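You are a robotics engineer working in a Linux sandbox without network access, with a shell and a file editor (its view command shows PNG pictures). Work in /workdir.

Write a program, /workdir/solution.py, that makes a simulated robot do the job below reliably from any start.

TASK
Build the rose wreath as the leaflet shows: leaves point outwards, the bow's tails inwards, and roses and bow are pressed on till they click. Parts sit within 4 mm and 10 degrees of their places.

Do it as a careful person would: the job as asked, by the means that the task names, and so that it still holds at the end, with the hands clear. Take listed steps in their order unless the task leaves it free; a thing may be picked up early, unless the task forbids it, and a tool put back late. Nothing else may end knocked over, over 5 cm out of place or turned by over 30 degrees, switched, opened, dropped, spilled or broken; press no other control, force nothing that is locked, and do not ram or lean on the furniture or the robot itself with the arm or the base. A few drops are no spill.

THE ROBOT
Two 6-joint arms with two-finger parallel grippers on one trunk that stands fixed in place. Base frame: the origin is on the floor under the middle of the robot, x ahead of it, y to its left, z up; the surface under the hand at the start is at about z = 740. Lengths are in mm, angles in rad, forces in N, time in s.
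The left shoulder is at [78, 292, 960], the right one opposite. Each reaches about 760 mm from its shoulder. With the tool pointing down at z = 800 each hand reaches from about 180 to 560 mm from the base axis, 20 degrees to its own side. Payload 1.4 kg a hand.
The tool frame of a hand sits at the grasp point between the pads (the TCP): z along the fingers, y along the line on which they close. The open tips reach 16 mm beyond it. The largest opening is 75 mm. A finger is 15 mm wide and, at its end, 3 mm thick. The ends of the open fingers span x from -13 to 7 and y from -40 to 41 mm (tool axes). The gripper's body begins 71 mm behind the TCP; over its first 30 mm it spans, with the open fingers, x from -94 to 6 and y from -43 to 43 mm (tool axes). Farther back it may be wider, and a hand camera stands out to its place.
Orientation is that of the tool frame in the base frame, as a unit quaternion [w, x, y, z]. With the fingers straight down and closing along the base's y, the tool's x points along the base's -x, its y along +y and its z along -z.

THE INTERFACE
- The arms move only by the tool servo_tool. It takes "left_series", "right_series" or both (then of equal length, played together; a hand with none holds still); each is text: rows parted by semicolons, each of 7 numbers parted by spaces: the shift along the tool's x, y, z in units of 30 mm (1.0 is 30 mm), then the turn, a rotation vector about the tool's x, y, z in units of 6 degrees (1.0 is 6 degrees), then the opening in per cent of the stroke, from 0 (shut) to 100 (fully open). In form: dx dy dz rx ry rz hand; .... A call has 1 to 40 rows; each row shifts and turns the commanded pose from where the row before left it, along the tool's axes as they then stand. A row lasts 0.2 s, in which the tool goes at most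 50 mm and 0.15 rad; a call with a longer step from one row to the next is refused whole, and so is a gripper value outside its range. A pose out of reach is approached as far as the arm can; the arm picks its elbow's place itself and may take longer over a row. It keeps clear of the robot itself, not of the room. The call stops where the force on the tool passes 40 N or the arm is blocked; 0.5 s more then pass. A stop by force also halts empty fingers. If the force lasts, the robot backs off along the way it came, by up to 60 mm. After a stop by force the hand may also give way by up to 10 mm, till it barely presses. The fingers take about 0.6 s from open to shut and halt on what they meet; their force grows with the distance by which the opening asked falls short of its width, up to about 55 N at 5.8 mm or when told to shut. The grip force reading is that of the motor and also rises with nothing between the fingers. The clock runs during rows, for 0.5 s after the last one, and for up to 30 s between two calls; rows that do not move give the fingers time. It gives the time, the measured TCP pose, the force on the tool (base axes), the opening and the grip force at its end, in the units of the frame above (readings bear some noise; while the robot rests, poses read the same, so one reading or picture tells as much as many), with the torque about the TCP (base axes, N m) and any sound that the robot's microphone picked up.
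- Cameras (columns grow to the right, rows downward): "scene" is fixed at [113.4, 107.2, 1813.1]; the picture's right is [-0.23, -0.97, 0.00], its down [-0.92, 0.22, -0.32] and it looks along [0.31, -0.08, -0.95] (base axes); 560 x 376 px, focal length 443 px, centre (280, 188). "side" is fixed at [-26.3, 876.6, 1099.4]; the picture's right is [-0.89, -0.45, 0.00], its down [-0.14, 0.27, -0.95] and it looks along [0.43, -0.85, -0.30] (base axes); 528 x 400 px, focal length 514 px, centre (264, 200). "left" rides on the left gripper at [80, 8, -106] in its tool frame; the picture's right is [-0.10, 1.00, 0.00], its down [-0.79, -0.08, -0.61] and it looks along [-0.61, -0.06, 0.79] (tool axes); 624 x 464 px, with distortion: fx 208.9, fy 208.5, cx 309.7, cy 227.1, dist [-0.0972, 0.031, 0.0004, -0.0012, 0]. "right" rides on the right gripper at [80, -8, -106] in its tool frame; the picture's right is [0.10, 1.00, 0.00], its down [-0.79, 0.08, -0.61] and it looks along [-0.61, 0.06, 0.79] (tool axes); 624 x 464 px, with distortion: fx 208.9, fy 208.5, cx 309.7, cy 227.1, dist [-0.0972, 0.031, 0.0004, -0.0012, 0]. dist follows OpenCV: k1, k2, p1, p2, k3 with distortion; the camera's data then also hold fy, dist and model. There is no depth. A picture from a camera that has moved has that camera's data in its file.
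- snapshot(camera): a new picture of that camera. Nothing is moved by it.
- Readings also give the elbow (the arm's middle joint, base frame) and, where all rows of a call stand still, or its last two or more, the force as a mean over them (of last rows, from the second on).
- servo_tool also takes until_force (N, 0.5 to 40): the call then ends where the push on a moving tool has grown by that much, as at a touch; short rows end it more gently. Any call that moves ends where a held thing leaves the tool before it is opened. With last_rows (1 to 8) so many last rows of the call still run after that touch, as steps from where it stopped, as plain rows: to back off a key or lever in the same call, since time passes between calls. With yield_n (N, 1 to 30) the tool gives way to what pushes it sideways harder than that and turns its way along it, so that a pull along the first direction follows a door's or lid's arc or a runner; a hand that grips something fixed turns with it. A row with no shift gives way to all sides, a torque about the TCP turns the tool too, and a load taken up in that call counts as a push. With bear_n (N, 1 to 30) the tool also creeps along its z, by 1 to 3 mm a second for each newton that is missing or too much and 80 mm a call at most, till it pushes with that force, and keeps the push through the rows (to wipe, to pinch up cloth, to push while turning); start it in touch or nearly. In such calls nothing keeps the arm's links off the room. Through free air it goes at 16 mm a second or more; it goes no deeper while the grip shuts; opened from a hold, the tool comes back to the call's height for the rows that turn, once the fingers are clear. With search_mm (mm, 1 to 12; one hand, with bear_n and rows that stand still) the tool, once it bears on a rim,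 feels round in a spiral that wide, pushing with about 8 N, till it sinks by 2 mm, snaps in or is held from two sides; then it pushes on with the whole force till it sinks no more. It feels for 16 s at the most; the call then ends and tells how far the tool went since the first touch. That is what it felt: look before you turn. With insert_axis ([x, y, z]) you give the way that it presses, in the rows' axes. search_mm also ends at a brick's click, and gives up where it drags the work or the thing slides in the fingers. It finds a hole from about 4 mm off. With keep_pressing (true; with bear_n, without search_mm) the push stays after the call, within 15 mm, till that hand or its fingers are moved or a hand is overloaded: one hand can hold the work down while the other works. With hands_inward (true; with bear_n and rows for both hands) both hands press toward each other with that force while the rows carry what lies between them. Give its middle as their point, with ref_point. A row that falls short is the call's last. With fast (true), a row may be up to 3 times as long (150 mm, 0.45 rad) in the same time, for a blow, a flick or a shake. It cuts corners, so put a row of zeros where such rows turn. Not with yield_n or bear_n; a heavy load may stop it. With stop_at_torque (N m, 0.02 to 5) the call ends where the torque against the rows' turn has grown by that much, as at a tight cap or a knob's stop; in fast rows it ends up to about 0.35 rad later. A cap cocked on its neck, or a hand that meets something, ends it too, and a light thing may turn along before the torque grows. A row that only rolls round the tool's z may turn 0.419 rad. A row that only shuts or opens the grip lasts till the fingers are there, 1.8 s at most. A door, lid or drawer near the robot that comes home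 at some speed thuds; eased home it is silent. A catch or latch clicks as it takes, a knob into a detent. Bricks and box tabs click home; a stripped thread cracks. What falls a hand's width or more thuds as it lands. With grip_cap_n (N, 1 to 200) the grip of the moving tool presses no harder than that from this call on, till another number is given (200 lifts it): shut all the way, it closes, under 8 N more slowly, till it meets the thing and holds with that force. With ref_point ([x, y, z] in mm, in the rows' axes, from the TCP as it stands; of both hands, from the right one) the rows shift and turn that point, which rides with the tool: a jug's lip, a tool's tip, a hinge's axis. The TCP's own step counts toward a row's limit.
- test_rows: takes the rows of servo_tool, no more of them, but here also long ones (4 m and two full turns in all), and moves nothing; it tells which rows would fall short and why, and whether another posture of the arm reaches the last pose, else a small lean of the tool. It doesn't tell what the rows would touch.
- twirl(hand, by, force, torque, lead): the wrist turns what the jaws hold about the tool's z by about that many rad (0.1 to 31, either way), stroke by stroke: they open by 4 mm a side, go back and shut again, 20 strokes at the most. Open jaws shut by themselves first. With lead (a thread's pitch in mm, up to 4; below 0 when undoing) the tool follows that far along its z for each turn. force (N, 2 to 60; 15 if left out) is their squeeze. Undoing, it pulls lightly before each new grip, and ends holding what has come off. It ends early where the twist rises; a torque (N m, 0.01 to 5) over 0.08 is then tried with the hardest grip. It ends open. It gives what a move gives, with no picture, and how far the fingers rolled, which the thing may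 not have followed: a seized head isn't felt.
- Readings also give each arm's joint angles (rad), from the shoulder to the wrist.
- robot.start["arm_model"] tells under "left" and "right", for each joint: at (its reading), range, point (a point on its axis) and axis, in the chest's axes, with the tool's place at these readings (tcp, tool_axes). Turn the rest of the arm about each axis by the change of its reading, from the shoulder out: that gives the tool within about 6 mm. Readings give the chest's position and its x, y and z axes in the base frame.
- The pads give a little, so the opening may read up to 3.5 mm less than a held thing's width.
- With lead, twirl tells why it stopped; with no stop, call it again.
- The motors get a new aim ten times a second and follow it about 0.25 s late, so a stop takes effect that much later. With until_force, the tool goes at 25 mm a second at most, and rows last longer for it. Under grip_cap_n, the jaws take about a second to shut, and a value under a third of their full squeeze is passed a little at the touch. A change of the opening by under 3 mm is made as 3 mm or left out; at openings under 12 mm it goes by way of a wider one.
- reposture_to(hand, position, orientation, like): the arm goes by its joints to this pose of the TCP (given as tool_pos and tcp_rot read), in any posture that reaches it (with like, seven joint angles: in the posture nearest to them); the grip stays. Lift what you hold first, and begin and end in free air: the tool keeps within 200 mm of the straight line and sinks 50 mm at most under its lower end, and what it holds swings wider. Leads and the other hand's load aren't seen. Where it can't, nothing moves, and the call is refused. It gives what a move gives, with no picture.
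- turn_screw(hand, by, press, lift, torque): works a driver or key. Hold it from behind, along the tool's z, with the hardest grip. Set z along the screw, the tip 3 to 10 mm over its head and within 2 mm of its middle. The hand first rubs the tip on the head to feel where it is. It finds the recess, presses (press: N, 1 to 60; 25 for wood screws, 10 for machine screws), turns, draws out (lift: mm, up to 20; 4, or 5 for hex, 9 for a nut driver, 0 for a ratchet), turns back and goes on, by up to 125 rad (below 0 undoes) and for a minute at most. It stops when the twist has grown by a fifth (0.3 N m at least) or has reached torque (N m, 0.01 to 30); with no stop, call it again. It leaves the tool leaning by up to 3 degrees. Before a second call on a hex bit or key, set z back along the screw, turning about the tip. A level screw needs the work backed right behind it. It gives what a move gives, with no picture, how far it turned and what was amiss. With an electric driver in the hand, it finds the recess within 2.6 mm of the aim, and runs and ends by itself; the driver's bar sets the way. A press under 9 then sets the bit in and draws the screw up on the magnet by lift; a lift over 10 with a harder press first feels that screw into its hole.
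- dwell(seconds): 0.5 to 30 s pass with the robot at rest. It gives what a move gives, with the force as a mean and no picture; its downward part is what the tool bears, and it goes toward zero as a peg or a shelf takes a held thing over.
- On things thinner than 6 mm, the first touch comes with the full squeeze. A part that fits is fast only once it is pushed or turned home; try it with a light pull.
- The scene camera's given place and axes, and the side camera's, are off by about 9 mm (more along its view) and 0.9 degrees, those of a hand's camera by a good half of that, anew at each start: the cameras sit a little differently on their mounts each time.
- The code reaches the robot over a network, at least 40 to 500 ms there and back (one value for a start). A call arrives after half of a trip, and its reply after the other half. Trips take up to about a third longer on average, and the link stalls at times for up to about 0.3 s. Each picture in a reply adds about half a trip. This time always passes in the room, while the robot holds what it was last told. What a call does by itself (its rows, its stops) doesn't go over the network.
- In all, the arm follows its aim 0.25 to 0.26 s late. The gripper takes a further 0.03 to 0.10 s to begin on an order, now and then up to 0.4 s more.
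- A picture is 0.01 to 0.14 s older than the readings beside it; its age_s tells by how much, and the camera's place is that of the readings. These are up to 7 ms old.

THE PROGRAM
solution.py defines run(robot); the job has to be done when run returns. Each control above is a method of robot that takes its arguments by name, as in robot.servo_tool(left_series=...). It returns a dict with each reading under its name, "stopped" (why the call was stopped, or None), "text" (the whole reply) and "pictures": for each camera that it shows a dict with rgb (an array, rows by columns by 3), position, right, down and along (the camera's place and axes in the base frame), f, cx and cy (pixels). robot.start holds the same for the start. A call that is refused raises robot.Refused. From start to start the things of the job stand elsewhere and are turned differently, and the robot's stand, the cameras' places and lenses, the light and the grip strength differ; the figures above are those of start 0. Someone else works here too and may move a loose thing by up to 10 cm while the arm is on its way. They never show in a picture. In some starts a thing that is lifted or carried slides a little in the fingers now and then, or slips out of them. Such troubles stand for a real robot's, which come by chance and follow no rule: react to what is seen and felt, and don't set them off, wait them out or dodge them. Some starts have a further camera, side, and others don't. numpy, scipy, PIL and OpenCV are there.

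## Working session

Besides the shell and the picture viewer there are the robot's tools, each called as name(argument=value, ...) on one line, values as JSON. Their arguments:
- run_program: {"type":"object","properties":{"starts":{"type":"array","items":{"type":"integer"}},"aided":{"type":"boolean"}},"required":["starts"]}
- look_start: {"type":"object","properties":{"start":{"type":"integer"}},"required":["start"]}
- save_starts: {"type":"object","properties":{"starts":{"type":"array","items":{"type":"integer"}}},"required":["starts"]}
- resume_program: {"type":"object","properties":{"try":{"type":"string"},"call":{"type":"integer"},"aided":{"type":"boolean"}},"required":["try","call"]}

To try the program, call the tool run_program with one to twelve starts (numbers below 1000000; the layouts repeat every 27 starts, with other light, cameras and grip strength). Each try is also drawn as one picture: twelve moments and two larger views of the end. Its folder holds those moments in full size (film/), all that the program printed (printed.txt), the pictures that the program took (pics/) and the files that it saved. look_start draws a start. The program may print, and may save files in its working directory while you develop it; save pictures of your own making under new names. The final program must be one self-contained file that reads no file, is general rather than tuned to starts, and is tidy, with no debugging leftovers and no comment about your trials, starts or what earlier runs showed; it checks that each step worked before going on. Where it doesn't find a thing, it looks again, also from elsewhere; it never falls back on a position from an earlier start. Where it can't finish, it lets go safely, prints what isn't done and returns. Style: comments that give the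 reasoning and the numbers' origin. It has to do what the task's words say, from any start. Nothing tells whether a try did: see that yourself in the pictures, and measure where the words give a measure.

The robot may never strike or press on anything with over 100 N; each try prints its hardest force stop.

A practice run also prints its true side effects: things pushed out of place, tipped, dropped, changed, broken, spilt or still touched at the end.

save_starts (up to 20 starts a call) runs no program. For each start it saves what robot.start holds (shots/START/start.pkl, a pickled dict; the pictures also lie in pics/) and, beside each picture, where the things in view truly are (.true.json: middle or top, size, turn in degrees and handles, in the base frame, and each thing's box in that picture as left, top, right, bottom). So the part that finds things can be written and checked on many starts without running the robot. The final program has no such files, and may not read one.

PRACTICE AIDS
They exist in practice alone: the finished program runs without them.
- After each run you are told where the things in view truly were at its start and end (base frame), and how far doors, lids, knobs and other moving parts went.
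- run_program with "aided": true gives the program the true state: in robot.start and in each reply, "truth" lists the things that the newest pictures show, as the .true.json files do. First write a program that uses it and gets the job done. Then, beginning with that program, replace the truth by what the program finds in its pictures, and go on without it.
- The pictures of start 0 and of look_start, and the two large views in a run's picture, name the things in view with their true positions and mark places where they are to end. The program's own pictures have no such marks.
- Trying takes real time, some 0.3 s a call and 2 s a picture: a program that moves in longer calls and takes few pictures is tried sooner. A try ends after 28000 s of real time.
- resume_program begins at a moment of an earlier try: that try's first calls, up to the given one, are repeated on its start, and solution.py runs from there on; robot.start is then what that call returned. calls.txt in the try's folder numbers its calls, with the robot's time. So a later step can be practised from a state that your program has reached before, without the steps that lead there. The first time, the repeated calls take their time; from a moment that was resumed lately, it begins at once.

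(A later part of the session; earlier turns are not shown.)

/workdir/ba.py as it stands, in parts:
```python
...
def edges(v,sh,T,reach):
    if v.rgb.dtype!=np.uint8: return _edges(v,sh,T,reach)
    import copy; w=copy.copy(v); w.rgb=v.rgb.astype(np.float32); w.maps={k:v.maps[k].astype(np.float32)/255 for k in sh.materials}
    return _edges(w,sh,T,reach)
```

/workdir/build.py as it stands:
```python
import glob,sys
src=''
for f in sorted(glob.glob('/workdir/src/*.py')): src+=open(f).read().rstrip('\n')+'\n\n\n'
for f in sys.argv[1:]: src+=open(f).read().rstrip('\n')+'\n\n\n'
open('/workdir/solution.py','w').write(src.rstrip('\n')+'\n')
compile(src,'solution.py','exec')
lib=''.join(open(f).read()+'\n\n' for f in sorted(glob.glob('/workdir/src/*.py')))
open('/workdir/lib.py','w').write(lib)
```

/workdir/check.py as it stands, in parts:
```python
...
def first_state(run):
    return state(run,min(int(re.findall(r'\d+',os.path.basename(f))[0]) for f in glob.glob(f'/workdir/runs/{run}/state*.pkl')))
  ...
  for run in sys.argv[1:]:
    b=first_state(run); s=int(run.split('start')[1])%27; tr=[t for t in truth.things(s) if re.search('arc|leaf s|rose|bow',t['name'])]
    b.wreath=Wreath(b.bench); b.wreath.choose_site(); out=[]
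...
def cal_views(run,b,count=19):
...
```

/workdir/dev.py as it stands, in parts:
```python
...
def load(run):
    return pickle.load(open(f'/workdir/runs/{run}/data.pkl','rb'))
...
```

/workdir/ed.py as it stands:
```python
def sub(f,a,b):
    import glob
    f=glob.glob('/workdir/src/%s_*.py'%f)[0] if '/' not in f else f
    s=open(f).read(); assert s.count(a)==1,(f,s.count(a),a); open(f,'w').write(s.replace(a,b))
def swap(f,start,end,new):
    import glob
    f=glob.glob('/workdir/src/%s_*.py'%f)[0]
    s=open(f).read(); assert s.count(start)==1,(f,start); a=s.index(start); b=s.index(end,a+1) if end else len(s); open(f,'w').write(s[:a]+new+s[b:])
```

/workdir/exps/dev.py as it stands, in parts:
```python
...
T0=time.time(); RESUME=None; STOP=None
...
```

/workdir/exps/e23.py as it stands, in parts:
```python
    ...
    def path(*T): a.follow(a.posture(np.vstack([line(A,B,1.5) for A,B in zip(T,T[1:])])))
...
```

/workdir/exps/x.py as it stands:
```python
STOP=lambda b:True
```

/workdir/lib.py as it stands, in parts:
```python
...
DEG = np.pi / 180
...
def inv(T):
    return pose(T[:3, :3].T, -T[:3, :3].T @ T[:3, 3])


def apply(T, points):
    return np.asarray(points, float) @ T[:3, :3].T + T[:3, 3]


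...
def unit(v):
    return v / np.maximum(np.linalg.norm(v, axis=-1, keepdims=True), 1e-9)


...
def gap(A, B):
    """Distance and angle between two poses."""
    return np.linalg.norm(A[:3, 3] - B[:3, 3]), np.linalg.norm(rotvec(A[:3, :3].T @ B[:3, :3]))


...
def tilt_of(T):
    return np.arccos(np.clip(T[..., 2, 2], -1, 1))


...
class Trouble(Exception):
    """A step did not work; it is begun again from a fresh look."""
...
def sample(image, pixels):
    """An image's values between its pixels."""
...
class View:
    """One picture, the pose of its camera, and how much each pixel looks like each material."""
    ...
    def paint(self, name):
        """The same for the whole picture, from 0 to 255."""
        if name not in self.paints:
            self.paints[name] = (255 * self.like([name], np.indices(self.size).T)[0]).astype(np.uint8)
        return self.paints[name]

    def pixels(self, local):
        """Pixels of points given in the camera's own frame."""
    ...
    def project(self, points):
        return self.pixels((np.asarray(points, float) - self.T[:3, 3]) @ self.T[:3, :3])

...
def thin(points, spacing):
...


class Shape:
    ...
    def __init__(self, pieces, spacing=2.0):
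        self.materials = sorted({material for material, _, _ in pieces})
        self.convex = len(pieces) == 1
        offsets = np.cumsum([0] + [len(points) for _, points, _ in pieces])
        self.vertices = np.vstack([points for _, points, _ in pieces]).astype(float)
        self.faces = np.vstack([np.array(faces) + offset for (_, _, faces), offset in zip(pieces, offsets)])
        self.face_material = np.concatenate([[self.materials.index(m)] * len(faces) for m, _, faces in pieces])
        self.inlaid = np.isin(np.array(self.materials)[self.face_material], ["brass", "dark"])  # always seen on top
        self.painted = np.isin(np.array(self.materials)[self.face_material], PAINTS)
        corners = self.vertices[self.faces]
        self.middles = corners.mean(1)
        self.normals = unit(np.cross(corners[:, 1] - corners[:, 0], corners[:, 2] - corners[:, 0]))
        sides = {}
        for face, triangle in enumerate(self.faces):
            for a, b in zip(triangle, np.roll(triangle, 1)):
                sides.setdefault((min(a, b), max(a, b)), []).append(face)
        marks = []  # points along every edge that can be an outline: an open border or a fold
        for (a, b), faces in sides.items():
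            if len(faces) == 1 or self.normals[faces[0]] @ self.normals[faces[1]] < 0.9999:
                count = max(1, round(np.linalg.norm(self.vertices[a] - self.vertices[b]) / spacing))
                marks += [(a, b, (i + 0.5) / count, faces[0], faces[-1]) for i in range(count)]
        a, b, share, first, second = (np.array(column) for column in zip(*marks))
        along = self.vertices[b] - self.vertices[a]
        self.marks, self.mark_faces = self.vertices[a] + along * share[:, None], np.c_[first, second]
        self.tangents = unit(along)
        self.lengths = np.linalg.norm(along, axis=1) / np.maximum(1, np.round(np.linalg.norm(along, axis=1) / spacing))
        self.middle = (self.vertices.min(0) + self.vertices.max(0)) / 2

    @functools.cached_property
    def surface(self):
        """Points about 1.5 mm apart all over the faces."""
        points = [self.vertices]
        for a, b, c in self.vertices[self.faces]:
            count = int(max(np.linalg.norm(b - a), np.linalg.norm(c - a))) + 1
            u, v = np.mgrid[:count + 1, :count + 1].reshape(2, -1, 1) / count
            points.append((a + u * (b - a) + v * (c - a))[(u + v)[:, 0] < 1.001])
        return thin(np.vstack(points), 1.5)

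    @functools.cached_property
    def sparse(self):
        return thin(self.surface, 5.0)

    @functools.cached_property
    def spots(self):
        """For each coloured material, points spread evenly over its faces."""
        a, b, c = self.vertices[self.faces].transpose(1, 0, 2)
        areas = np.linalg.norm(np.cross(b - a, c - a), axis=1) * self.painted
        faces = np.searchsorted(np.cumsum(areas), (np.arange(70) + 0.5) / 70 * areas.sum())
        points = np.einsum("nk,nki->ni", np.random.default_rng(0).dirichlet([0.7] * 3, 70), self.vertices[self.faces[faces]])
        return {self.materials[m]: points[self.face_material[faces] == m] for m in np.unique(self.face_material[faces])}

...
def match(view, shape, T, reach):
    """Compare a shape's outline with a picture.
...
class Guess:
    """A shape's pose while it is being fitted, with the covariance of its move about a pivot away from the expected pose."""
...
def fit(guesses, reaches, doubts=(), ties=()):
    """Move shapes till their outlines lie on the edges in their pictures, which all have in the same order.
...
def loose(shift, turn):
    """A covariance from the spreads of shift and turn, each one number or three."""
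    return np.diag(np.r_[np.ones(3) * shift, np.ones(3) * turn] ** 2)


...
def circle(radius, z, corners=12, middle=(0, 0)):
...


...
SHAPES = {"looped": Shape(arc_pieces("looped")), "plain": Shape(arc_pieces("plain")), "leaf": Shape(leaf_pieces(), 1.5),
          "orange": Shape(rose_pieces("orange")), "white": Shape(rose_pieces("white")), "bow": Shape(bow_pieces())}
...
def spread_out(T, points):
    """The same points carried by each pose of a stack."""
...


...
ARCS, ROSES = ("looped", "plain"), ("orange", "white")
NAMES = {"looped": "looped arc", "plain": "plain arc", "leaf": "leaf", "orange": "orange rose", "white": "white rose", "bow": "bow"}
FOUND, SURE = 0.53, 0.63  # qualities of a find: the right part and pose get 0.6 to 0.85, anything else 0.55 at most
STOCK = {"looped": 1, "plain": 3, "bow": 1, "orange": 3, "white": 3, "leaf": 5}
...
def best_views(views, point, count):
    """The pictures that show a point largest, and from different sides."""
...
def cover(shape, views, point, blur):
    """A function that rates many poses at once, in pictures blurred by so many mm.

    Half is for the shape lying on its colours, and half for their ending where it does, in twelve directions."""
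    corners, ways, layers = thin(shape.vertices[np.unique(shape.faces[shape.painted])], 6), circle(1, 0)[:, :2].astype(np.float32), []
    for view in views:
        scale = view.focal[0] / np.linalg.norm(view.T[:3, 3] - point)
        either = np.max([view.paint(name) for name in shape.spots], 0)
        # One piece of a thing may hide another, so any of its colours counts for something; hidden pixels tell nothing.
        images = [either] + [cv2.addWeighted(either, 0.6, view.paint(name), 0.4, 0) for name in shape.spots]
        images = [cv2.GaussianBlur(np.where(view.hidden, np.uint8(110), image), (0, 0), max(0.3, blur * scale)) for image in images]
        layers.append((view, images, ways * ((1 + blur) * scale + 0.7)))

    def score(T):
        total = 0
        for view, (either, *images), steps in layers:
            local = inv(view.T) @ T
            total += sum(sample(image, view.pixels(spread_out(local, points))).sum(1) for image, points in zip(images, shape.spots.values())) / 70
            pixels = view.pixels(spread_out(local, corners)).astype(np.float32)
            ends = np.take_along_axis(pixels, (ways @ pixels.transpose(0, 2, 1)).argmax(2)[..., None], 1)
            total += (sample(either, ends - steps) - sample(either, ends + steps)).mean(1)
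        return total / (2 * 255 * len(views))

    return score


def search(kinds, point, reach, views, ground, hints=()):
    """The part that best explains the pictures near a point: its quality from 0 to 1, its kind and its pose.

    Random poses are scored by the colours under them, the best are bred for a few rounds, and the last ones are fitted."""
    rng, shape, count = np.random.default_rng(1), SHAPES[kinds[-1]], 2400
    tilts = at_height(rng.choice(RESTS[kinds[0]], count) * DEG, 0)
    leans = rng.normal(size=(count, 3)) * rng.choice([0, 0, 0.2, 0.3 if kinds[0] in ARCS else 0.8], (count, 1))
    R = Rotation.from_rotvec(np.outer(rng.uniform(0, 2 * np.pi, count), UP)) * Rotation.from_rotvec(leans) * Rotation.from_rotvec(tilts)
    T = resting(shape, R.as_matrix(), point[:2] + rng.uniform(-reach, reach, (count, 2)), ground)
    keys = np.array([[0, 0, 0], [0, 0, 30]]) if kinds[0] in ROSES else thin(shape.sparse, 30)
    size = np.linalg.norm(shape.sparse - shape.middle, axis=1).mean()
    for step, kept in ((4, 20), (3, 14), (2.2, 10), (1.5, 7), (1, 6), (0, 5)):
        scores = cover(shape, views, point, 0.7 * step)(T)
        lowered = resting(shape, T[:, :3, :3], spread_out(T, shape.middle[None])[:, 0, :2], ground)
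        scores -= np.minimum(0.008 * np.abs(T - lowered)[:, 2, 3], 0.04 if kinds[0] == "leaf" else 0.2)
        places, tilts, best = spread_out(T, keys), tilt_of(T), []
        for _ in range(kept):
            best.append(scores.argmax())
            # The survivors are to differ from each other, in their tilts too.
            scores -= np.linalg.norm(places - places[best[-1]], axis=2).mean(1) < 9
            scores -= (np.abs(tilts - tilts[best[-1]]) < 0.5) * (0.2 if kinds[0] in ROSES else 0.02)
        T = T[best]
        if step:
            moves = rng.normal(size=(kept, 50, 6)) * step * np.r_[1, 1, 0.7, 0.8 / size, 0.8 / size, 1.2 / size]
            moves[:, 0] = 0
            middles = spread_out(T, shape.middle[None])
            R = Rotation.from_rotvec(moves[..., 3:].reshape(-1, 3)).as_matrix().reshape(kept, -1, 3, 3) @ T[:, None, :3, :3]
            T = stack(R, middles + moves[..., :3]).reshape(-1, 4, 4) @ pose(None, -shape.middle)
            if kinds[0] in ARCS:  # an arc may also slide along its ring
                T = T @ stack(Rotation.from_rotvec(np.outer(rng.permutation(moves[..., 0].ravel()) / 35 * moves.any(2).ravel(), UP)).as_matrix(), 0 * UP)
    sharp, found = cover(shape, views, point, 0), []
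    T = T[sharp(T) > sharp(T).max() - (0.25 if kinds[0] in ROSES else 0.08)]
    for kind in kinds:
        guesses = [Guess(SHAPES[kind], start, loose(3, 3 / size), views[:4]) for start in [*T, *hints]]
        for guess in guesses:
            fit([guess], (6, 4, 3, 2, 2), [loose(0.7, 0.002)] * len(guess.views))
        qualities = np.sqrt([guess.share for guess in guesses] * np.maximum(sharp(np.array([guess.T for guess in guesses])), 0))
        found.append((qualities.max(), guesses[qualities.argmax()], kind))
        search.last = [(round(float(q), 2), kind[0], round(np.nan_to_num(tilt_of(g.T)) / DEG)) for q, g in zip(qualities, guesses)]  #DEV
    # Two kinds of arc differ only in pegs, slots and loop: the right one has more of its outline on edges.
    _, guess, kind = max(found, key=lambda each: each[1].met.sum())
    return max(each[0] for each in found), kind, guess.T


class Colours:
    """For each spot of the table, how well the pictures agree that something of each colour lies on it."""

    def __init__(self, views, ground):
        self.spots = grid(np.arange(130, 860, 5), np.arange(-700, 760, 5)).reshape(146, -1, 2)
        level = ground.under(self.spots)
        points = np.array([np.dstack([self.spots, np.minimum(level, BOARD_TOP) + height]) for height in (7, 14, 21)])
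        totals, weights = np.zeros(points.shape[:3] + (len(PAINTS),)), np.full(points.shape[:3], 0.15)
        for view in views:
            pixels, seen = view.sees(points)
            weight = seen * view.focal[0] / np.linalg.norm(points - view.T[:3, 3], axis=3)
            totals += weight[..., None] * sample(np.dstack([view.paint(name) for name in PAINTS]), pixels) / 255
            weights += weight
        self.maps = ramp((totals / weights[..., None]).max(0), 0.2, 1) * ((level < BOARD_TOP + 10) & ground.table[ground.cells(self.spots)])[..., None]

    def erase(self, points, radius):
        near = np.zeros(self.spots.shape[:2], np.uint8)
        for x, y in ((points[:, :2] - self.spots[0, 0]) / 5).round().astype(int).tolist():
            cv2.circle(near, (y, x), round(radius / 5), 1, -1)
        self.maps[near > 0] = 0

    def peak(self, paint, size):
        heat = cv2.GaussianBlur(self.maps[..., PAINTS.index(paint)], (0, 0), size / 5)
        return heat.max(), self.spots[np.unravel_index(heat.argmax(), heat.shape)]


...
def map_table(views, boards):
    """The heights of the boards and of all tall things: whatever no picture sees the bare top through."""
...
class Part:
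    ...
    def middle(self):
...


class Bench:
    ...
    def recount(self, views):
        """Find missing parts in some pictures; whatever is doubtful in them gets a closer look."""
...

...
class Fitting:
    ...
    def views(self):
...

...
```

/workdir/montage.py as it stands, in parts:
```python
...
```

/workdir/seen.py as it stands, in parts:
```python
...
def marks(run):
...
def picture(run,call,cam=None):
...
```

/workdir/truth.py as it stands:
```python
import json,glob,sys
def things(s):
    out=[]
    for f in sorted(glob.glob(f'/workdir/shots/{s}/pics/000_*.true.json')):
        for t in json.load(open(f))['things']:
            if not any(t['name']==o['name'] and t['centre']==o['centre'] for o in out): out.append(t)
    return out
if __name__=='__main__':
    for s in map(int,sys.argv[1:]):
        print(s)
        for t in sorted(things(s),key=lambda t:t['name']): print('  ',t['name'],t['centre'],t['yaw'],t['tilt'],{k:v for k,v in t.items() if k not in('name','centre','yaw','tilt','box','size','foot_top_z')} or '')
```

View /workdir/tmp/a.png

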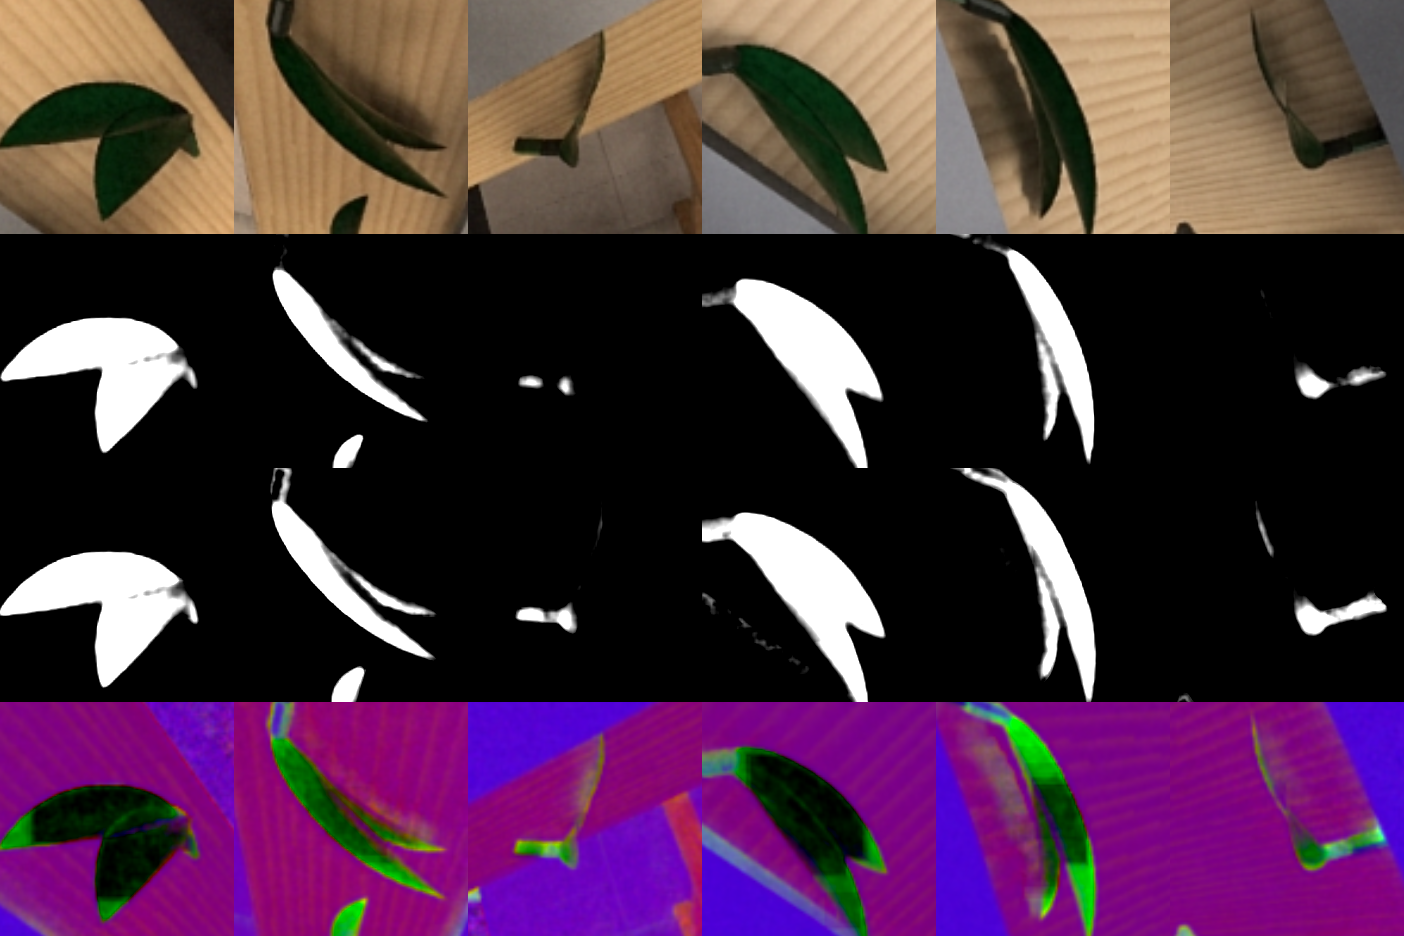

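```bash
cd /workdir && export OMP_NUM_THREADS=1 && cp lib.py tmp/lib_before.py && cat > tmp/e.py <<'EOF'
from ed import *
sub('fa','''    corners, ways, layers = thin(shape.vertices[np.unique(shape.faces[shape.painted])], 6), circle(1, 0)[:, :2].astype(np.float32), []
''','''    (corners, inward), ways, layers = shape.corners, circle(1, 0)[:, :2].astype(np.float32), []
''')
sub('fa','''            pixels = view.pixels(spread_out(local, corners)).astype(np.float32)
            ends = np.take_along_axis(pixels, (ways @ pixels.transpose(0, 2, 1)).argmax(2)[..., None], 1)
            total += (sample(either, ends - steps) - sample(either, ends + steps)).mean(1)
''','''            pixels = view.pixels(spread_out(local, corners)).astype(np.float32)
            last = (ways @ pixels.transpose(0, 2, 1)).argmax(2)
            ends = np.take_along_axis(pixels, last[..., None], 1)
            within = view.pixels((corners + (3 + blur) * inward)[last] @ local[:, :3, :3].transpose(0, 2, 1) + local[:, None, :3, 3])
            total += (np.maximum(sample(either, ends - steps), sample(either, within)) - sample(either, ends + steps)).mean(1)
''')
sub('c','''    @functools.cached_property
    def spots(self):''','''    @functools.cached_property
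    def corners(self):
        """The corners of the coloured faces, and from each the way into the thing."""
        corners = thin(self.vertices[np.unique(self.faces[self.painted])], 6)
        return corners, unit(np.array([self.surface[np.linalg.norm(self.surface - corner, axis=1) < 6].mean(0) - corner for corner in corners]))

    @functools.cached_property
    def spots(self):''')
sub('fa','''        qualities = np.sqrt([guess.share for guess in guesses] * np.maximum(sharp(np.array([guess.T for guess in guesses])), 0))
''','''        qualities = np.array([quality_of(guess) for guess in guesses])
''')
sub('fa','''def search(kinds''','''def quality_of(guess):
    """How well edges and colours bear out a fitted guess, from 0 to 1; a picture that shows a blade edge on tells little."""
    covers = [cover(guess.shape, [view], guess.pivot, 0)(guess.T[None])[0] for view in guess.views]
    sights = unit(apply(inv(guess.T), np.array([view.T[:3, 3] for view in guess.views])) - guess.shape.middle)
    weights = (np.abs(sights @ guess.shape.normals.T) @ guess.shape.areas) ** 2
    return np.sqrt(max(weights @ covers / weights.sum(), 0) * (weights @ guess.met) / max(weights @ guess.shown, 10 * weights.mean()))


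def search(kinds''')
sub('c','''        self.normals = unit(np.cross(corners[:, 1] - corners[:, 0], corners[:, 2] - corners[:, 0]))
''','''        crossed = np.cross(corners[:, 1] - corners[:, 0], corners[:, 2] - corners[:, 0])
        self.normals, self.areas = unit(crossed), np.linalg.norm(crossed, axis=1) / 2
''')
sub('c','''        a, b, c = self.vertices[self.faces].transpose(1, 0, 2)
        areas = np.linalg.norm(np.cross(b - a, c - a), axis=1) * self.painted
''','''        areas = self.areas * self.painted
''')
EOF
python3 -c "import sys; sys.path.insert(0,'.'); exec(open('tmp/e.py').read())" && python3 build.py exps/dev.py exps/x.py && cat dev.py | head -20 && cat > t_.py <<'EOF'
from check import *
import itertools
sys.path.insert(0,'tmp'); import lib_before as old
for run in sys.argv[1:]:
    b=first_state(run); ms=[l for l in marks(run) if l['tag'][:4] in('look','find') and l['items']]
    out=[]
    for _,g in itertools.groupby(ms,lambda l:(l['tag'],l['items'][0][1].tobytes())):
        g=list(g); k,T0=g[0]['items'][0]; views=[]
        for l in g:
            v=View(picture(run,l['call'],l['cam']),l['T'],*b.bench.tints[l['cam']]); v.hidden=cv2.imdecode(l['hidden'],0); views.append(v)
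        pt=apply(T0,SHAPES[k].middle)
        q,_,T=search([k],pt,14,views,b.bench.ground); 
        others=[x[0] for x in search.last if abs(x[2]-tilt_of(T)/DEG)>15]
        out.append('%s%s %s>%.2f/%.2f T%d'%(g[0]['tag'][0],k[:2],g[0]['tag'][5:],q,max(others,default=0),tilt_of(T)/DEG))
    print(run,'; '.join(out),flush=True)
EOF
(python3 t_.py 049_start2 049_start10 049_start8 048_start5 > tmp/c1.txt &  python3 t_.py 048_start1 048_start9 049_start4 049_start6 049_start7 > tmp/c2.txt; wait); cat tmp/c1.txt tmp/c2.txt
```

```text
from lib import *
import pickle,glob,json
from montage import montage
from plot import panel
np.set_printoptions(precision=2,suppress=True,linewidth=200)
def load(run):
    return pickle.load(open(f'/workdir/runs/{run}/data.pkl','rb'))
def bgr(rgb): return np.ascontiguousarray(rgb[...,::-1])
def KD(p): return np.array([[p['f'],0,p['cx']],[0,p.get('fy',p['f']),p['cy']],[0,0,1]]),np.array(p.get('dist',[0]*5),float)
def camT(p):
    return pose(Rotation.from_matrix(np.array([p['right'],p['down'],p['along']]).T).as_matrix(),p['position'])
def proj(p,X,T=None):
    T=camT(p) if T is None else T
    return cv2.projectPoints(apply(inv(T),np.reshape(X,(-1,3))),np.zeros(3),np.zeros(3),*KD(p))[0].reshape(-1,2)
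def zoom(p,X,size,W=400,T=None,ret=False):
    "virtual upright view centred on X, size mm across"
    T=camT(p) if T is None else T
    d=np.array(X)-T[:3,3]; D=np.linalg.norm(d); z=d/D
    up=UP if abs(z[2])<0.97 else T[:3,1]
    x=unit(np.cross(z,up)); y=np.cross(z,x)
049_start2 fwh 0.75>0.79/0.51 T1; fle 0.27>0.27/0.25 T38; fle 0.31>0.41/0.33 T57; fle 0.18>0.18/0.12 T129; fle 0.00>0.00/0.00 T36; fle 0.40>0.27/0.24 T5; fle 0.37>0.29/0.25 T60; fle 0.46>0.63/0.00 T61; fle 0.40>0.33/0.33 T81
049_start10 fwh 0.64>0.70/0.45 T2; fwh 0.69>0.74/0.46 T1; fwh 0.00>0.01/0.00 T98; fwh 0.66>0.72/0.55 T1; fle 0.36>0.31/0.29 T63; fle 0.25>0.28/0.28 T86; fle 0.82>0.85/0.00 T33; fle 0.39>0.67/0.00 T60; fle 0.12>0.03/0.02 T133; fle 0.25>0.32/0.32 T11; fle 0.36>0.35/0.26 T80; fle 0.27>0.38/0.33 T123; fle 0.32>0.31/0.26 T65; fle 0.20>0.52/0.35 T61; fle 0.32>0.34/0.31 T26; fle 0.30>0.28/0.24 T69; fle 0.25>0.26/0.25 T41; fle 0.25>0.49/0.00 T62; fle 0.00>0.00/0.00 T115
049_start8 fwh 0.09>0.11/0.09 T89; fwh 0.10>0.04/0.04 T170; fle 0.27>0.24/0.00 T105; fle 0.66>0.75/0.00 T33; fle 0.71>0.81/0.00 T33; fwh 0.09>0.12/0.11 T174; fwh 0.00>0.00/0.00 T108; fwh 0.12>0.14/0.12 T173; fwh 0.00>0.00/0.00 T104; fwh 0.11>0.18/0.11 T167; fwh 0.16>0.17/0.16 T149
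048_start5 fwh 0.14>0.16/0.14 T122; fwh 0.72>0.76/0.51 T1; fwh 0.73>0.77/0.50 T1; fle 0.80>0.83/0.00 T33; fle 0.76>0.82/0.00 T33; lle 0.76>0.87/0.42 T32; lbo 0.78>0.90/0.00 T0; lwh 0.70>0.73/0.44 T2; llo 0.66>0.71/0.30 T0; llo 0.66>0.71/0.00 T0; lpl 0.83>0.92/0.00 T15; lpl 0.55>0.59/0.20 T0; lpl 0.31>0.63/0.00 T0; lpl 0.85>0.87/0.00 T0; lpl 0.81>0.87/0.00 T0; lle 0.61>0.70/0.35 T32; lle 0.60>0.74/0.36 T33; lle 0.81>0.85/0.49 T33; lle 0.64>0.72/0.26 T35; lle 0.77>0.81/0.37 T33; lle 0.83>0.83/0.48 T3; lle 0.82>0.86/0.00 T33; lle 0.06>0.12/0.09 T3; lle 0.15>0.44/0.22 T60; fle 0.07>0.15/0.13 T167; fle 0.03>0.01/0.00 T50; fle 0.00>0.00/0.00 T75; fle 0.00>0.04/0.01 T97; lle 0.77>0.80/0.39 T33; lle 0.82>0.56/0.49 T5; lle 0.84>0.85/0.42 T33; lle 0.62>0.73/0.61 T33; lle 0.71>0.81/0.40 T33; lle 0.76>0.81/0.38 T33; lle 0.76>0.80/0.43 T33; lle 0.76>0.80/0.45 T32; lle 0.76>0.79/0.41 T33; lle 0.78>0.80/0.42 T33; lle 0.77>0.81/0.43 T33; lle 0.77>0.80/0.42 T33; lle 0.77>0.81/0.42 T33; lle 0.77>0.81/0.39 T33
048_start1 fwh 0.70>0.74/0.43 T2; fwh 0.66>0.74/0.59 T2; lle 0.77>0.86/0.44 T33; lwh 0.75>0.79/0.46 T1; llo 0.61>0.65/0.00 T1; llo 0.63>0.70/0.00 T0; llo 0.65>0.73/0.00 T0; lpl 0.76>0.53/0.23 T22; lpl 0.76>0.85/0.00 T0; lpl 0.84>0.86/0.00 T0; lpl 0.90>0.93/0.00 T0; lle 0.74>0.85/0.48 T33; lle 0.76>0.47/0.44 T43; lle 0.81>0.84/0.48 T34; lle 0.76>0.84/0.39 T33; lle 0.67>0.79/0.43 T33; lle 0.69>0.77/0.38 T33; lle 0.82>0.85/0.43 T33; lle 0.79>0.84/0.53 T32; lor 0.80>0.85/0.56 T2; lor 0.78>0.85/0.55 T2; lor 0.86>0.87/0.55 T2; lwh 0.74>0.77/0.49 T3; lwh 0.60>0.57/0.35 T2; lwh 0.66>0.65/0.35 T1; lwh 0.60>0.59/0.39 T2; lwh 0.63>0.65/0.37 T1; lwh 0.77>0.80/0.50 T1; lwh 0.64>0.64/0.40 T1; lwh 0.56>0.52/0.34 T6; lwh 0.60>0.61/0.38 T1; lbo 0.82>0.93/0.00 T4
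048_start9 fwh 0.62>0.62/0.43 T1; fle 0.67>0.75/0.37 T33; lle 0.68>0.78/0.56 T33; lwh 0.71>0.75/0.45 T3; llo 0.33>0.43/0.24 T5; llo 0.35>0.32/0.00 T2; flo 0.73>0.81/0.00 T0; llo 0.31>0.35/0.00 T2; llo 0.19>0.09/0.00 T5; fpl 0.13>0.59/0.09 T0; flo 0.05>0.03/0.03 T41; flo 0.64>0.72/0.00 T0; llo 0.63>0.75/0.00 T0; llo 0.66>0.74/0.00 T0; lpl 0.78>0.85/0.00 T0; lpl 0.89>0.92/0.00 T0; lpl 0.67>0.67/0.00 T1; lpl 0.87>0.92/0.00 T0; lpl 0.82>0.91/0.00 T0; lpl 0.85>0.93/0.00 T0; lpl 0.84>0.92/0.00 T0; lpl 0.88>0.93/0.00 T0; lpl 0.82>0.93/0.00 T0; lpl 0.87>0.93/0.00 T0; lpl 0.85>0.92/0.00 T0; lle 0.79>0.83/0.39 T18; lle 0.77>0.80/0.57 T3; lle 0.62>0.78/0.26 T33; lle 0.57>0.73/0.23 T33; lle 0.63>0.77/0.45 T33; lle 0.77>0.84/0.00 T33; lle 0.65>0.78/0.25 T33; lor 0.80>0.85/0.57 T2; lor 0.83>0.87/0.58 T2; lor 0.83>0.88/0.60 T1; lwh 0.57>0.59/0.39 T1; lwh 0.61>0.63/0.41 T0; lwh 0.52>0.52/0.41 T2; lwh 0.62>0.63/0.36 T0; lwh 0.62>0.61/0.42 T1; lwh 0.66>0.66/0.48 T0; lwh 0.71>0.77/0.70 T3; lwh 0.58>0.57/0.37 T3; lwh 0.59>0.62/0.37 T1; lbo 0.87>0.95/0.00 T0
049_start4 fwh 0.67>0.67/0.48 T2; fle 0.22>0.25/0.18 T12; fle 0.58>0.80/0.32 T33
049_start6 fwh 0.60>0.61/0.40 T0; fle 0.32>0.31/0.00 T53; fle 0.77>0.83/0.00 T33
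049_start7 fwh 0.65>0.69/0.48 T1; fle 0.72>0.73/0.00 T36; fle 0.63>0.64/0.31 T36
```

```bash
cd /workdir && export OMP_NUM_THREADS=1 && cat > mkset.py <<'EOF'
# collects close-view cases with a good pose, for testing the search
from check import *
import itertools,gzip
cases=[]
for run in '049_start2 049_start10 049_start8 048_start5 048_start1 048_start9 048_start3 049_start4 049_start6 049_start7'.split():
    b=first_state(run); ms=[l for l in marks(run) if l['tag'][:4] in('look','find') and l['items']]; seen_=[]
    for _,g in itertools.groupby(ms,lambda l:(l['tag'],l['items'][0][1].tobytes())):
        g=list(g); k,T0=g[0]['items'][0]; views=[]
        if k!='leaf' and np.random.rand()<0.5: continue
        for l in g:
            v=View(picture(run,l['call'],l['cam']),l['T'],*b.bench.tints[l['cam']]); v.hidden=cv2.imdecode(l['hidden'],0); views.append(v)
        pt=apply(T0,SHAPES[k].middle); hints=[T0]+[T for T in seen_ if np.linalg.norm(apply(T,SHAPES[k].middle)-pt)<30][-1:]
        if run=='049_start2' and abs(pt[0]-535)<30 and abs(pt[1]+65)<30:
            hints+=[l['items'][0][1] for l in ms if l['call']==138]
        if run=='049_start10' and abs(pt[0]-210)<30 and abs(pt[1]+185)<30:
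            hints+=[l['items'][0][1] for l in ms if l['call']==105]
        q,_,T=search([k],pt,14,views,b.bench.ground,hints)
        if q>0.45 and not (len(hints)>1 and abs(tilt_of(T)/DEG-33)<5 and gap(hints[1],T)[0]<3):
            seen_.append(T); cases.append((run,[l['call'] for l in g],k,T,q))
pickle.dump(cases,open('tmp/cases.pkl','wb')); print(len(cases))
EOF
cat > sset.py <<'EOF'
from check import *
import time
cases=pickle.load(open('tmp/cases.pkl','rb')); bad=[]; t0=time.time(); n=0; last=None; rng=np.random.default_rng(int(sys.argv[2]))
for i,(run,calls,k,T0,q0) in enumerate(cases):
    if not re.match(sys.argv[1],k): continue
    if run!=last: b=first_state(run); ms={l['call']:l for l in marks(run) if l['tag'][:4] in('look','find')}; last=run
    views=[]
    for l in (ms[c] for c in calls):
        v=View(picture(run,l['call'],l['cam']),l['T'],*b.bench.tints[l['cam']]); v.hidden=cv2.imdecode(l['hidden'],0); views.append(v)
    t=time.time(); q,_,T=search([k],apply(T0,SHAPES[k].middle)+np.r_[rng.uniform(-8,8,2),0],16,views,b.bench.ground); n+=1
    if q<q0-0.06: bad.append('%d %s T%d %.2f>%.2f T%d'%(i,k,tilt_of(T0)/DEG,q0,q,tilt_of(T)/DEG))
print(n,'%.1f s each'%((time.time()-t0)/n),len(bad),bad)
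EOF
python3 mkset.py && (python3 sset.py leaf 1 & python3 sset.py '[^l]|lo' 1; python3 sset.py leaf 2; wait)
```

```text
77
46 0.5 s each 2 ['20 leaf T32 0.77>0.65 T37', '54 leaf T33 0.77>0.50 T37']
31 0.7 s each 0 []
46 0.4 s each 6 ['8 leaf T61 0.49>0.36 T58', '24 leaf T18 0.85>0.46 T155', '26 leaf T33 0.79>0.60 T154', '52 leaf T18 0.83>0.55 T72', '67 leaf T52 0.49>0.40 T91', '69 leaf T67 0.53>0.37 T7']
```

```bash
cd /workdir && export OMP_NUM_THREADS=1 && cat > tmp/e.py <<'EOF'
from ed import *
sub('fa','SHAPES[kinds[-1]], 2400','SHAPES[kinds[-1]], 6000')
sub('fa','((4, 20), (3, 14), (2.2, 10), (1.5, 7), (1, 6), (0, 5))','((3.5, 40), (2.8, 28), (2.2, 20), (1.7, 14), (1.3, 10), (1, 8), (0, 6))')
sub('fa','(0.25 if kinds[0] in ROSES else 0.08)','(0.08 if kinds[0] in ARCS else 0.25)')
EOF
python3 -c "import sys; sys.path.insert(0,'.'); exec(open('tmp/e.py').read())" && python3 build.py exps/dev.py exps/x.py && (python3 sset.py leaf 1 & python3 sset.py leaf 2; python3 sset.py leaf 3 & python3 sset.py '[^l]|lo' 1; wait)
```

```text
46 1.0 s each 2 ['20 leaf T32 0.77>0.70 T32', '26 leaf T33 0.79>0.59 T38']
46 1.0 s each 2 ['24 leaf T18 0.85>0.76 T16', '26 leaf T33 0.79>0.72 T35']
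46 0.9 s each 1 ['20 leaf T32 0.77>0.66 T33']
31 1.4 s each 0 []
```

```bash
cd /workdir && export OMP_NUM_THREADS=1 && cat > tmp/e.py <<'EOF'
from ed import *
swap('fa','def quality_of(','def search(','''def fitted(shape, T, views):
    """A guess fitted from a rough pose, with its quality: how well edges and colours bear it out, from 0 to 1."""
    guess = Guess(shape, T, loose(3, 3 / shape.size), views)
    fit([guess], (6, 4, 3, 2, 2), [loose(0.7, 0.002)] * len(views))
    covers = [cover(shape, [view], guess.pivot, 0)(guess.T[None])[0] for view in guess.views]
    sights = unit(apply(inv(guess.T), np.array([view.T[:3, 3] for view in views])) - shape.middle)
    weights = (np.abs(sights @ shape.normals.T) @ shape.areas) ** 2  # a picture that shows a blade edge on tells little
    guess.quality = np.sqrt(max(weights @ covers / weights.sum(), 0) * (weights @ guess.met) / max(weights @ guess.shown, 10 * weights.mean()))
    return guess


''')
sub('fa','''    size = np.linalg.norm(shape.sparse - shape.middle, axis=1).mean()
''','')
sub('fa','np.r_[1, 1, 0.7, 0.8 / size, 0.8 / size, 1.2 / size]','np.r_[1, 1, 0.7, np.array([0.8, 0.8, 1.2]) / shape.size]')
swap('fa','    sharp, found = cover(','class Colours','''    scores, found = cover(shape, views, point, 0)(T), {}
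    for kind in kinds:
        guesses = [fitted(SHAPES[kind], start, views[:4]) for start in [*T[scores > scores.max() - (0.08 if kind in ARCS else 0.25)], *hints]]
        guesses.append(fitted(SHAPES[kind], max(guesses, key=lambda guess: guess.quality).T, views[:4]))
        found[kind] = max(guesses, key=lambda guess: guess.quality)
        search.last = [(round(float(g.quality), 2), kind[0], round(np.nan_to_num(tilt_of(g.T)) / DEG)) for g in guesses]  #DEV
    # Two kinds of arc differ only in pegs, slots and loop: the right one has more of its outline on edges.
    kind = max(found, key=lambda kind: found[kind].met.sum())
    sideways = kind == "leaf" and abs(found[kind].T[2, 1]) > 0.7  # from above, such a leaf is little more than a line
    return max(guess.quality for guess in found.values()) + 0.1 * sideways, kind, found[kind].T


''')
sub('c','''    @functools.cached_property
    def corners(self):''','''    @functools.cached_property
    def size(self):
        return np.linalg.norm(self.sparse - self.middle, axis=1).mean()

    @functools.cached_property
    def corners(self):''')
sub('fa','the right part and pose get 0.6 to 0.85, anything else 0.55 at most','the right part and pose get 0.55 to 0.9, anything else less')
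EOF
python3 -c "import sys; sys.path.insert(0,'.'); exec(open('tmp/e.py').read())" && python3 build.py exps/dev.py exps/x.py && (python3 sset.py leaf 1 & python3 sset.py leaf 2; wait); python3 truth.py 8 7 | grep white; cat > t_.py <<'EOF'
from check import *
run='049_start8'; b=first_state(run); views=cal_views(run,b)
t=[t for t in truth.things(8) if 'white' in t['name'] and t['tilt']>30][0]; pt=np.array(t['centre'],float)
rows=[[],[],[]]
for v in best_views(views,pt,6):
    c=v.project(pt); s=v.focal[0]/np.linalg.norm(v.T[:3,3]-pt); px=(np.indices((234,234)).T-117)*.5*s+c
    r,bl,li=np.moveaxis(sample(v.tint,px)/4096,-1,0)
    rows[0].append(sample(v.rgb,px)[...,::-1]); rows[1].append(np.dstack([sample(v.paint(n),px) for n in('white','green','white')])); rows[2].append(np.dstack([128+600*(bl-r-v.board)]*3))
cv2.imwrite('tmp/a.png',np.clip(np.vstack([np.hstack(r) for r in rows]),0,255).astype(np.uint8))
EOF
python3 t_.py
```

```text
46 1.0 s each 0 []
46 1.0 s each 0 []Traceback (most recent call last):
  File "/workdir/t_.py", line 3, in <module>
    t=[t for t in truth.things(8) if 'white' in t['name'] and t['tilt']>30][0]; pt=np.array(t['centre'],float)
      ~~~~~~~~~~~~~~~~~~~~~~~~~~~~~~~~~~~~~~~~~~~~~~~~~~~~~~~~~~~~~~~~~~~~~^^^
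IndexError: list index out of range
```

View /workdir/tmp/a.png

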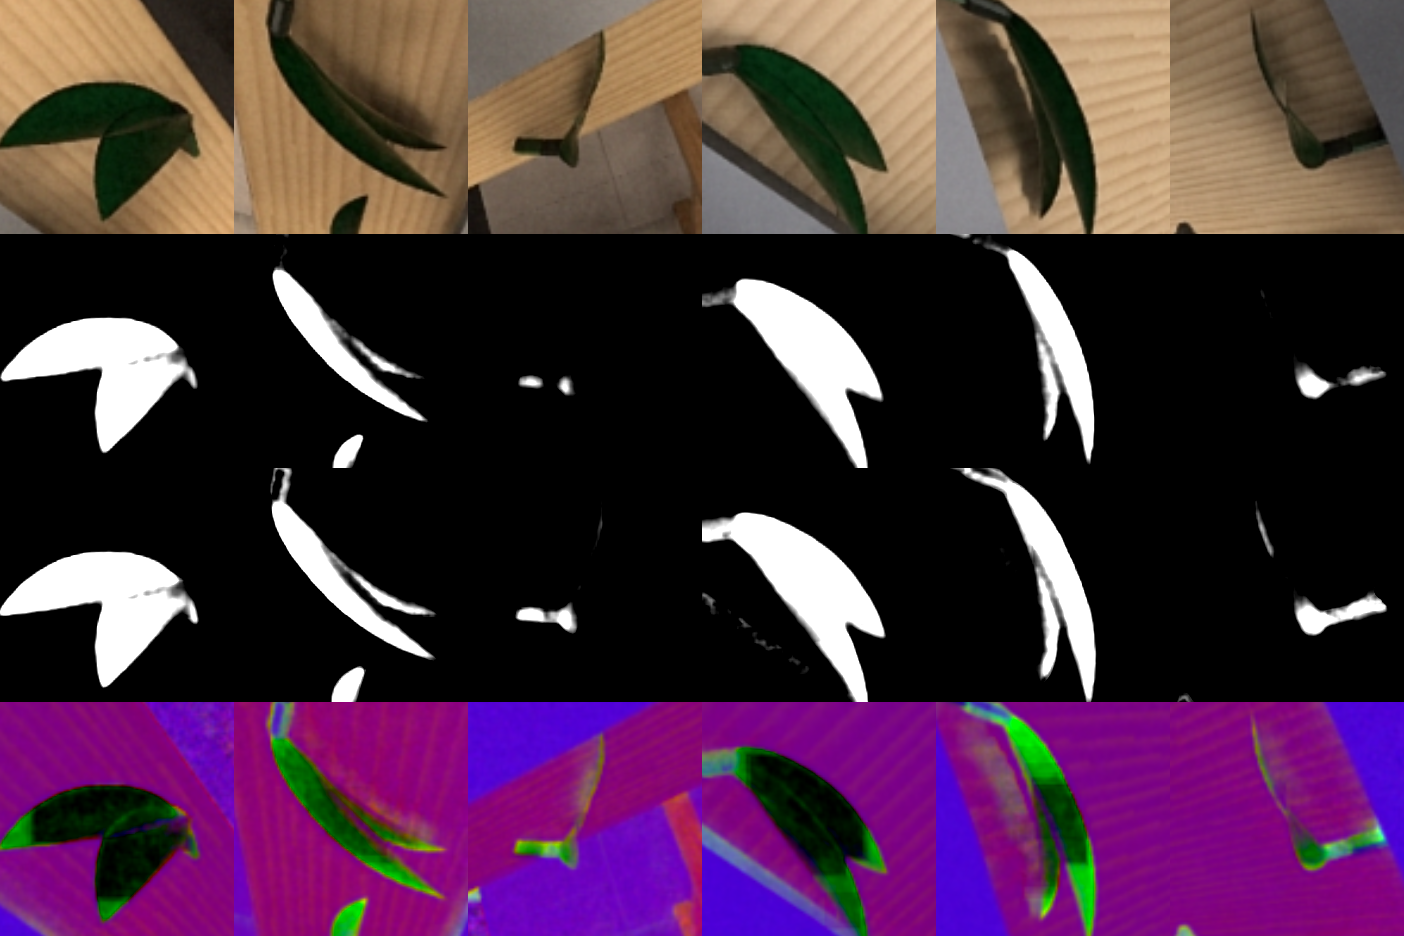

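```bash
cd /workdir && export OMP_NUM_THREADS=1 && sed -i "s/'white' in t\['name'\] and t\['tilt'\]>30/'rose' in t['name'] and 30<t['tilt']<90/; s/'white','green','white'/'white','green','white'/" t_.py && sed -i 's/^rows=/print(pt); rows=/' t_.py && python3 t_.py
```

```text
[ 546. -209.  760.]
```

View /workdir/tmp/a.png

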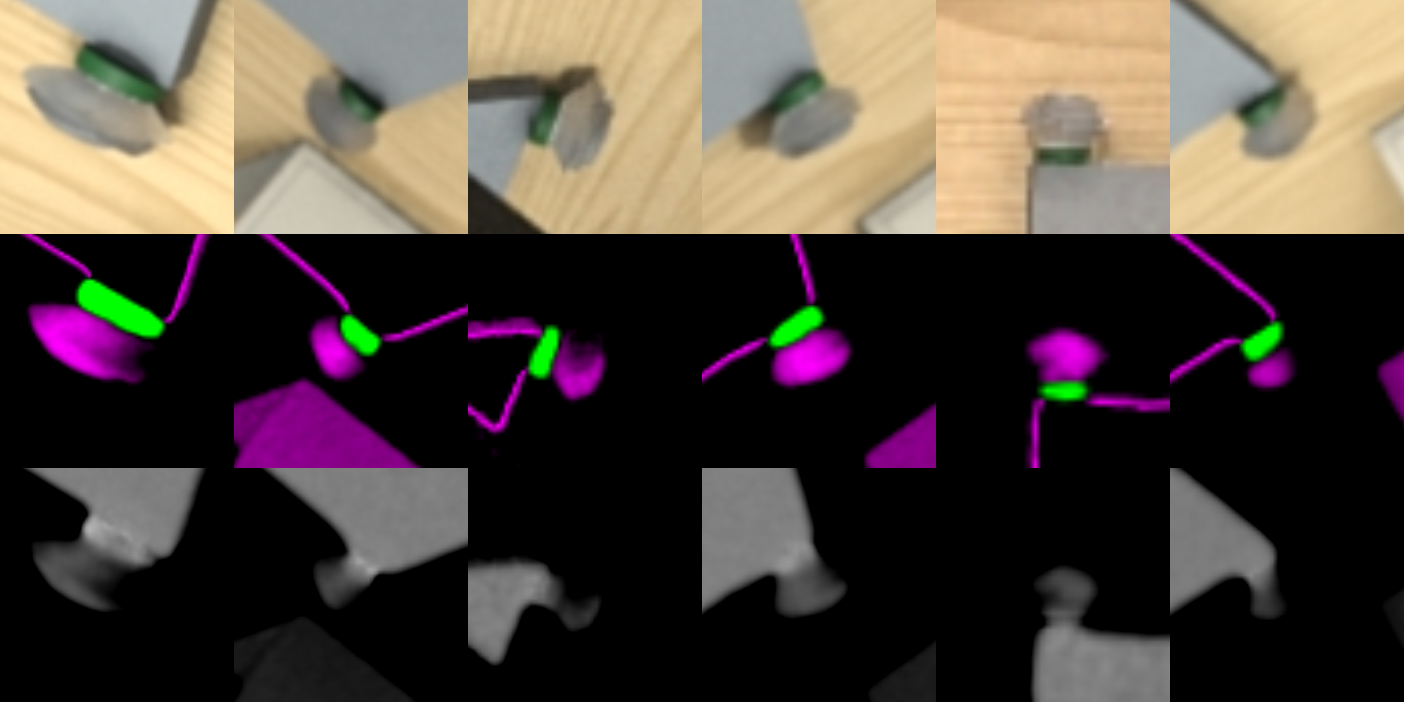

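```bash
cd /workdir && export OMP_NUM_THREADS=1 && cat > refind.py <<'EOF'
# refind.py RUN...: the finder on the calibration views only
from check import *
import lib
for run in sys.argv[1:]:
    b=first_state(run); views=cal_views(run,b); bench=b.bench; bench.ground=map_table(views,bench.calibration.boards); bench.parts=[]
    out=[]
    lib.say=lambda *a: out.append('%s %s %s'%(a[1],a[2],a[3].replace('heat ','').replace('quality ',''))) if not a[4] and (float(a[3][-4:])<SURE) else None
    lib.mark=lambda *a:None
    def closer(*a): raise Trouble()
    bench.close_views=closer; bench.recount(views)
    s=int(run.split('start')[1])%27
    miss=[(t['name'][:5],t['centre'][:2],t['tilt']) for t in truth.things(s) if re.search('arc|leaf s|rose|bow',t['name']) and min(np.linalg.norm(p.middle[:2]-t['centre'][:2]) for p in bench.parts)>25]
    print(run,len(bench.parts),miss,'\n   ',' | '.join(out),flush=True)
EOF
(python3 refind.py 049_start8 049_start10 049_start2 > tmp/c1.txt & python3 refind.py 049_start4 049_start6 049_start7 > tmp/c2.txt; wait); cat tmp/c1.txt tmp/c2.txt
```

```text
049_start8 14 [('leaf ', [468.0, -549.0], 34), ('wreat', [546.0, -209.0], 63)] 
    white [815 -60] 0.40 0.17 | white [840 200] 0.39 0.26 | white [425 565] 0.38 0.24 | white [855 -45] 0.37 0.00 | leaf [ 530 -215] 0.52 0.34 | leaf [ 460 -555] 0.26 0.47 | leaf [550 235] 0.18 0.10 | leaf [495 190] 0.17 0.10
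049_start10 12 [('leaf ', [578.0, -121.0], 34), ('leaf ', [227.0, -258.0], 62), ('wreat', [572.0, -275.0], 0), ('wreat', [381.0, -71.0], 0), ('wreat', [483.0, -63.0], 0)] 
    white [380 -80] 0.54 0.59 | white [485 -70] 0.54 0.56 | white [ 575 -285] 0.46 0.55 | white [ 455 -615] 0.34 0.23 | white [210 665] 0.31 0.20 | white [ 495 -600] 0.31 0.17 | leaf [ 360 -700] 0.72 0.60 | leaf [ 580 -125] 0.37 0.62 | leaf [505 375] 0.29 0.13 | leaf [ 360 -675] 0.25 0.46
049_start2 16 [] 
    
049_start4 15 [('wreat', [497.0, -221.0], 0)] 
    white [ 495 -225] 0.76 0.61 | white [505 575] 0.47 0.21 | white [560 575] 0.47 0.22 | white [ 635 -700] 0.46 0.23 | leaf [665 435] 0.33 0.32
049_start6 14 [('leaf ', [672.0, -19.0], 34), ('wreat', [521.0, -243.0], 0)] 
    white [ 520 -250] 0.66 0.57 | white [285 710] 0.44 0.19 | white [370 715] 0.38 0.25 | white [480 715] 0.37 0.21 | leaf [ 465 -675] 0.51 0.50 | leaf [675 -30] 0.48 0.59 | leaf [ 470 -645] 0.43 0.46 | leaf [610 155] 0.16 0.10
049_start7 16 [] 
    
```

```bash
cd /workdir && export OMP_NUM_THREADS=1 && cat > t_.py <<'EOF'
import truth,re,numpy as np
R=[];C=[]
for s in range(27):
    T=truth.things(s); B=sorted([t['centre'] for t in T if 'board' in t['name'] or 'tray' in t['name']],key=lambda c:-c[1])
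    if s==0: print(sorted({t['name'] for t in T}))
    P=np.array([t['centre'] for t in T if re.search('arc|leaf s|rose|bow',t['name'])])
    if len(B)!=2: print(s,len(B)); continue
    B=np.array(B); R.append([*(np.sort(P[:,0])[[0,-1]]-B[:,0].mean()),P[:,1].min()-B[1,1],P[:,1].max()-B[0,1],P[:,1].min(),P[:,0].max()])
print(np.array(R).T.round().astype(int))
EOF
python3 t_.py
```

```text
['leaf sprig', 'looped wreath arc', 'plain wreath arc', 'satin bow', 'wreath rose']
0 0
1 0
2 0
3 0
4 0
5 0
6 0
7 0
8 0
9 0
10 0
11 0
12 0
13 0
14 0
15 0
16 0
17 0
18 0
19 0
20 0
21 0
22 0
23 0
24 0
25 0
26 0
[]
```

```bash
cd /workdir && export OMP_NUM_THREADS=1 && cat > t_.py <<'EOF'
import truth,re,numpy as np
np.set_printoptions(linewidth=200)
R=[]
for s in range(27):
    T=truth.things(s); L=[t['centre'] for t in T if 'leaf' in t['name'] and t['tilt']<10]
    P=np.array([t['centre'] for t in T]); B=np.array(L[0][:2])-[45,0]
    R.append([*(np.sort(P[:,0])[[0,-1]]-B[0]),P[:,1].min()-B[1],P[:,1].max()-B[1],P[:,1].min(),P[:,0].max(),B[0],B[1]])
print(np.array(R).T.round().astype(int))
EOF
python3 t_.py
```

```text
[[-166 -178 -157 -179 -173 -157 -165 -173 -173 -165 -178 -169 -165 -152 -179 -173 -178 -148 -178 -156 -151 -180 -161 -160 -150 -191 -179]
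 [ 184  189  153  184  206  249  190  165  197  189  196  139  198  154  197  194  142  173  157  217  255  173  205  176  177  116  160]
 [-169 -156 -212 -199 -181 -159 -204 -171 -243 -159 -171 -232 -206 -192 -173 -183 -224 -211 -144 -202 -180 -197 -174 -191 -210 -195 -167]
 [ 623  603  609  576  678  603  689  579  528  606  553  619  595  531  603  514  565  657  632  668  722  594  581  565  619  554  564]
 [-329 -366 -422 -509 -491 -369 -364 -390 -549 -463 -381 -455 -516 -452 -433 -343 -434 -321 -354 -462 -340 -307 -484 -401 -320 -323 -327]
 [ 616  671  635  616  738  681  672  649  597  627  578  584  730  686  679  576  574  605  639  649  687  655  587  608  609  618  642]
 [ 432  482  482  432  532  432  482  484  400  438  382  445  532  532  482  382  432  432  482  432  432  482  382  432  432  502  482]
 [-160 -210 -210 -310 -310 -210 -160 -219 -306 -304 -210 -223 -310 -260 -260 -160 -210 -110 -210 -260 -160 -110 -310 -210 -110 -128 -160]]
```

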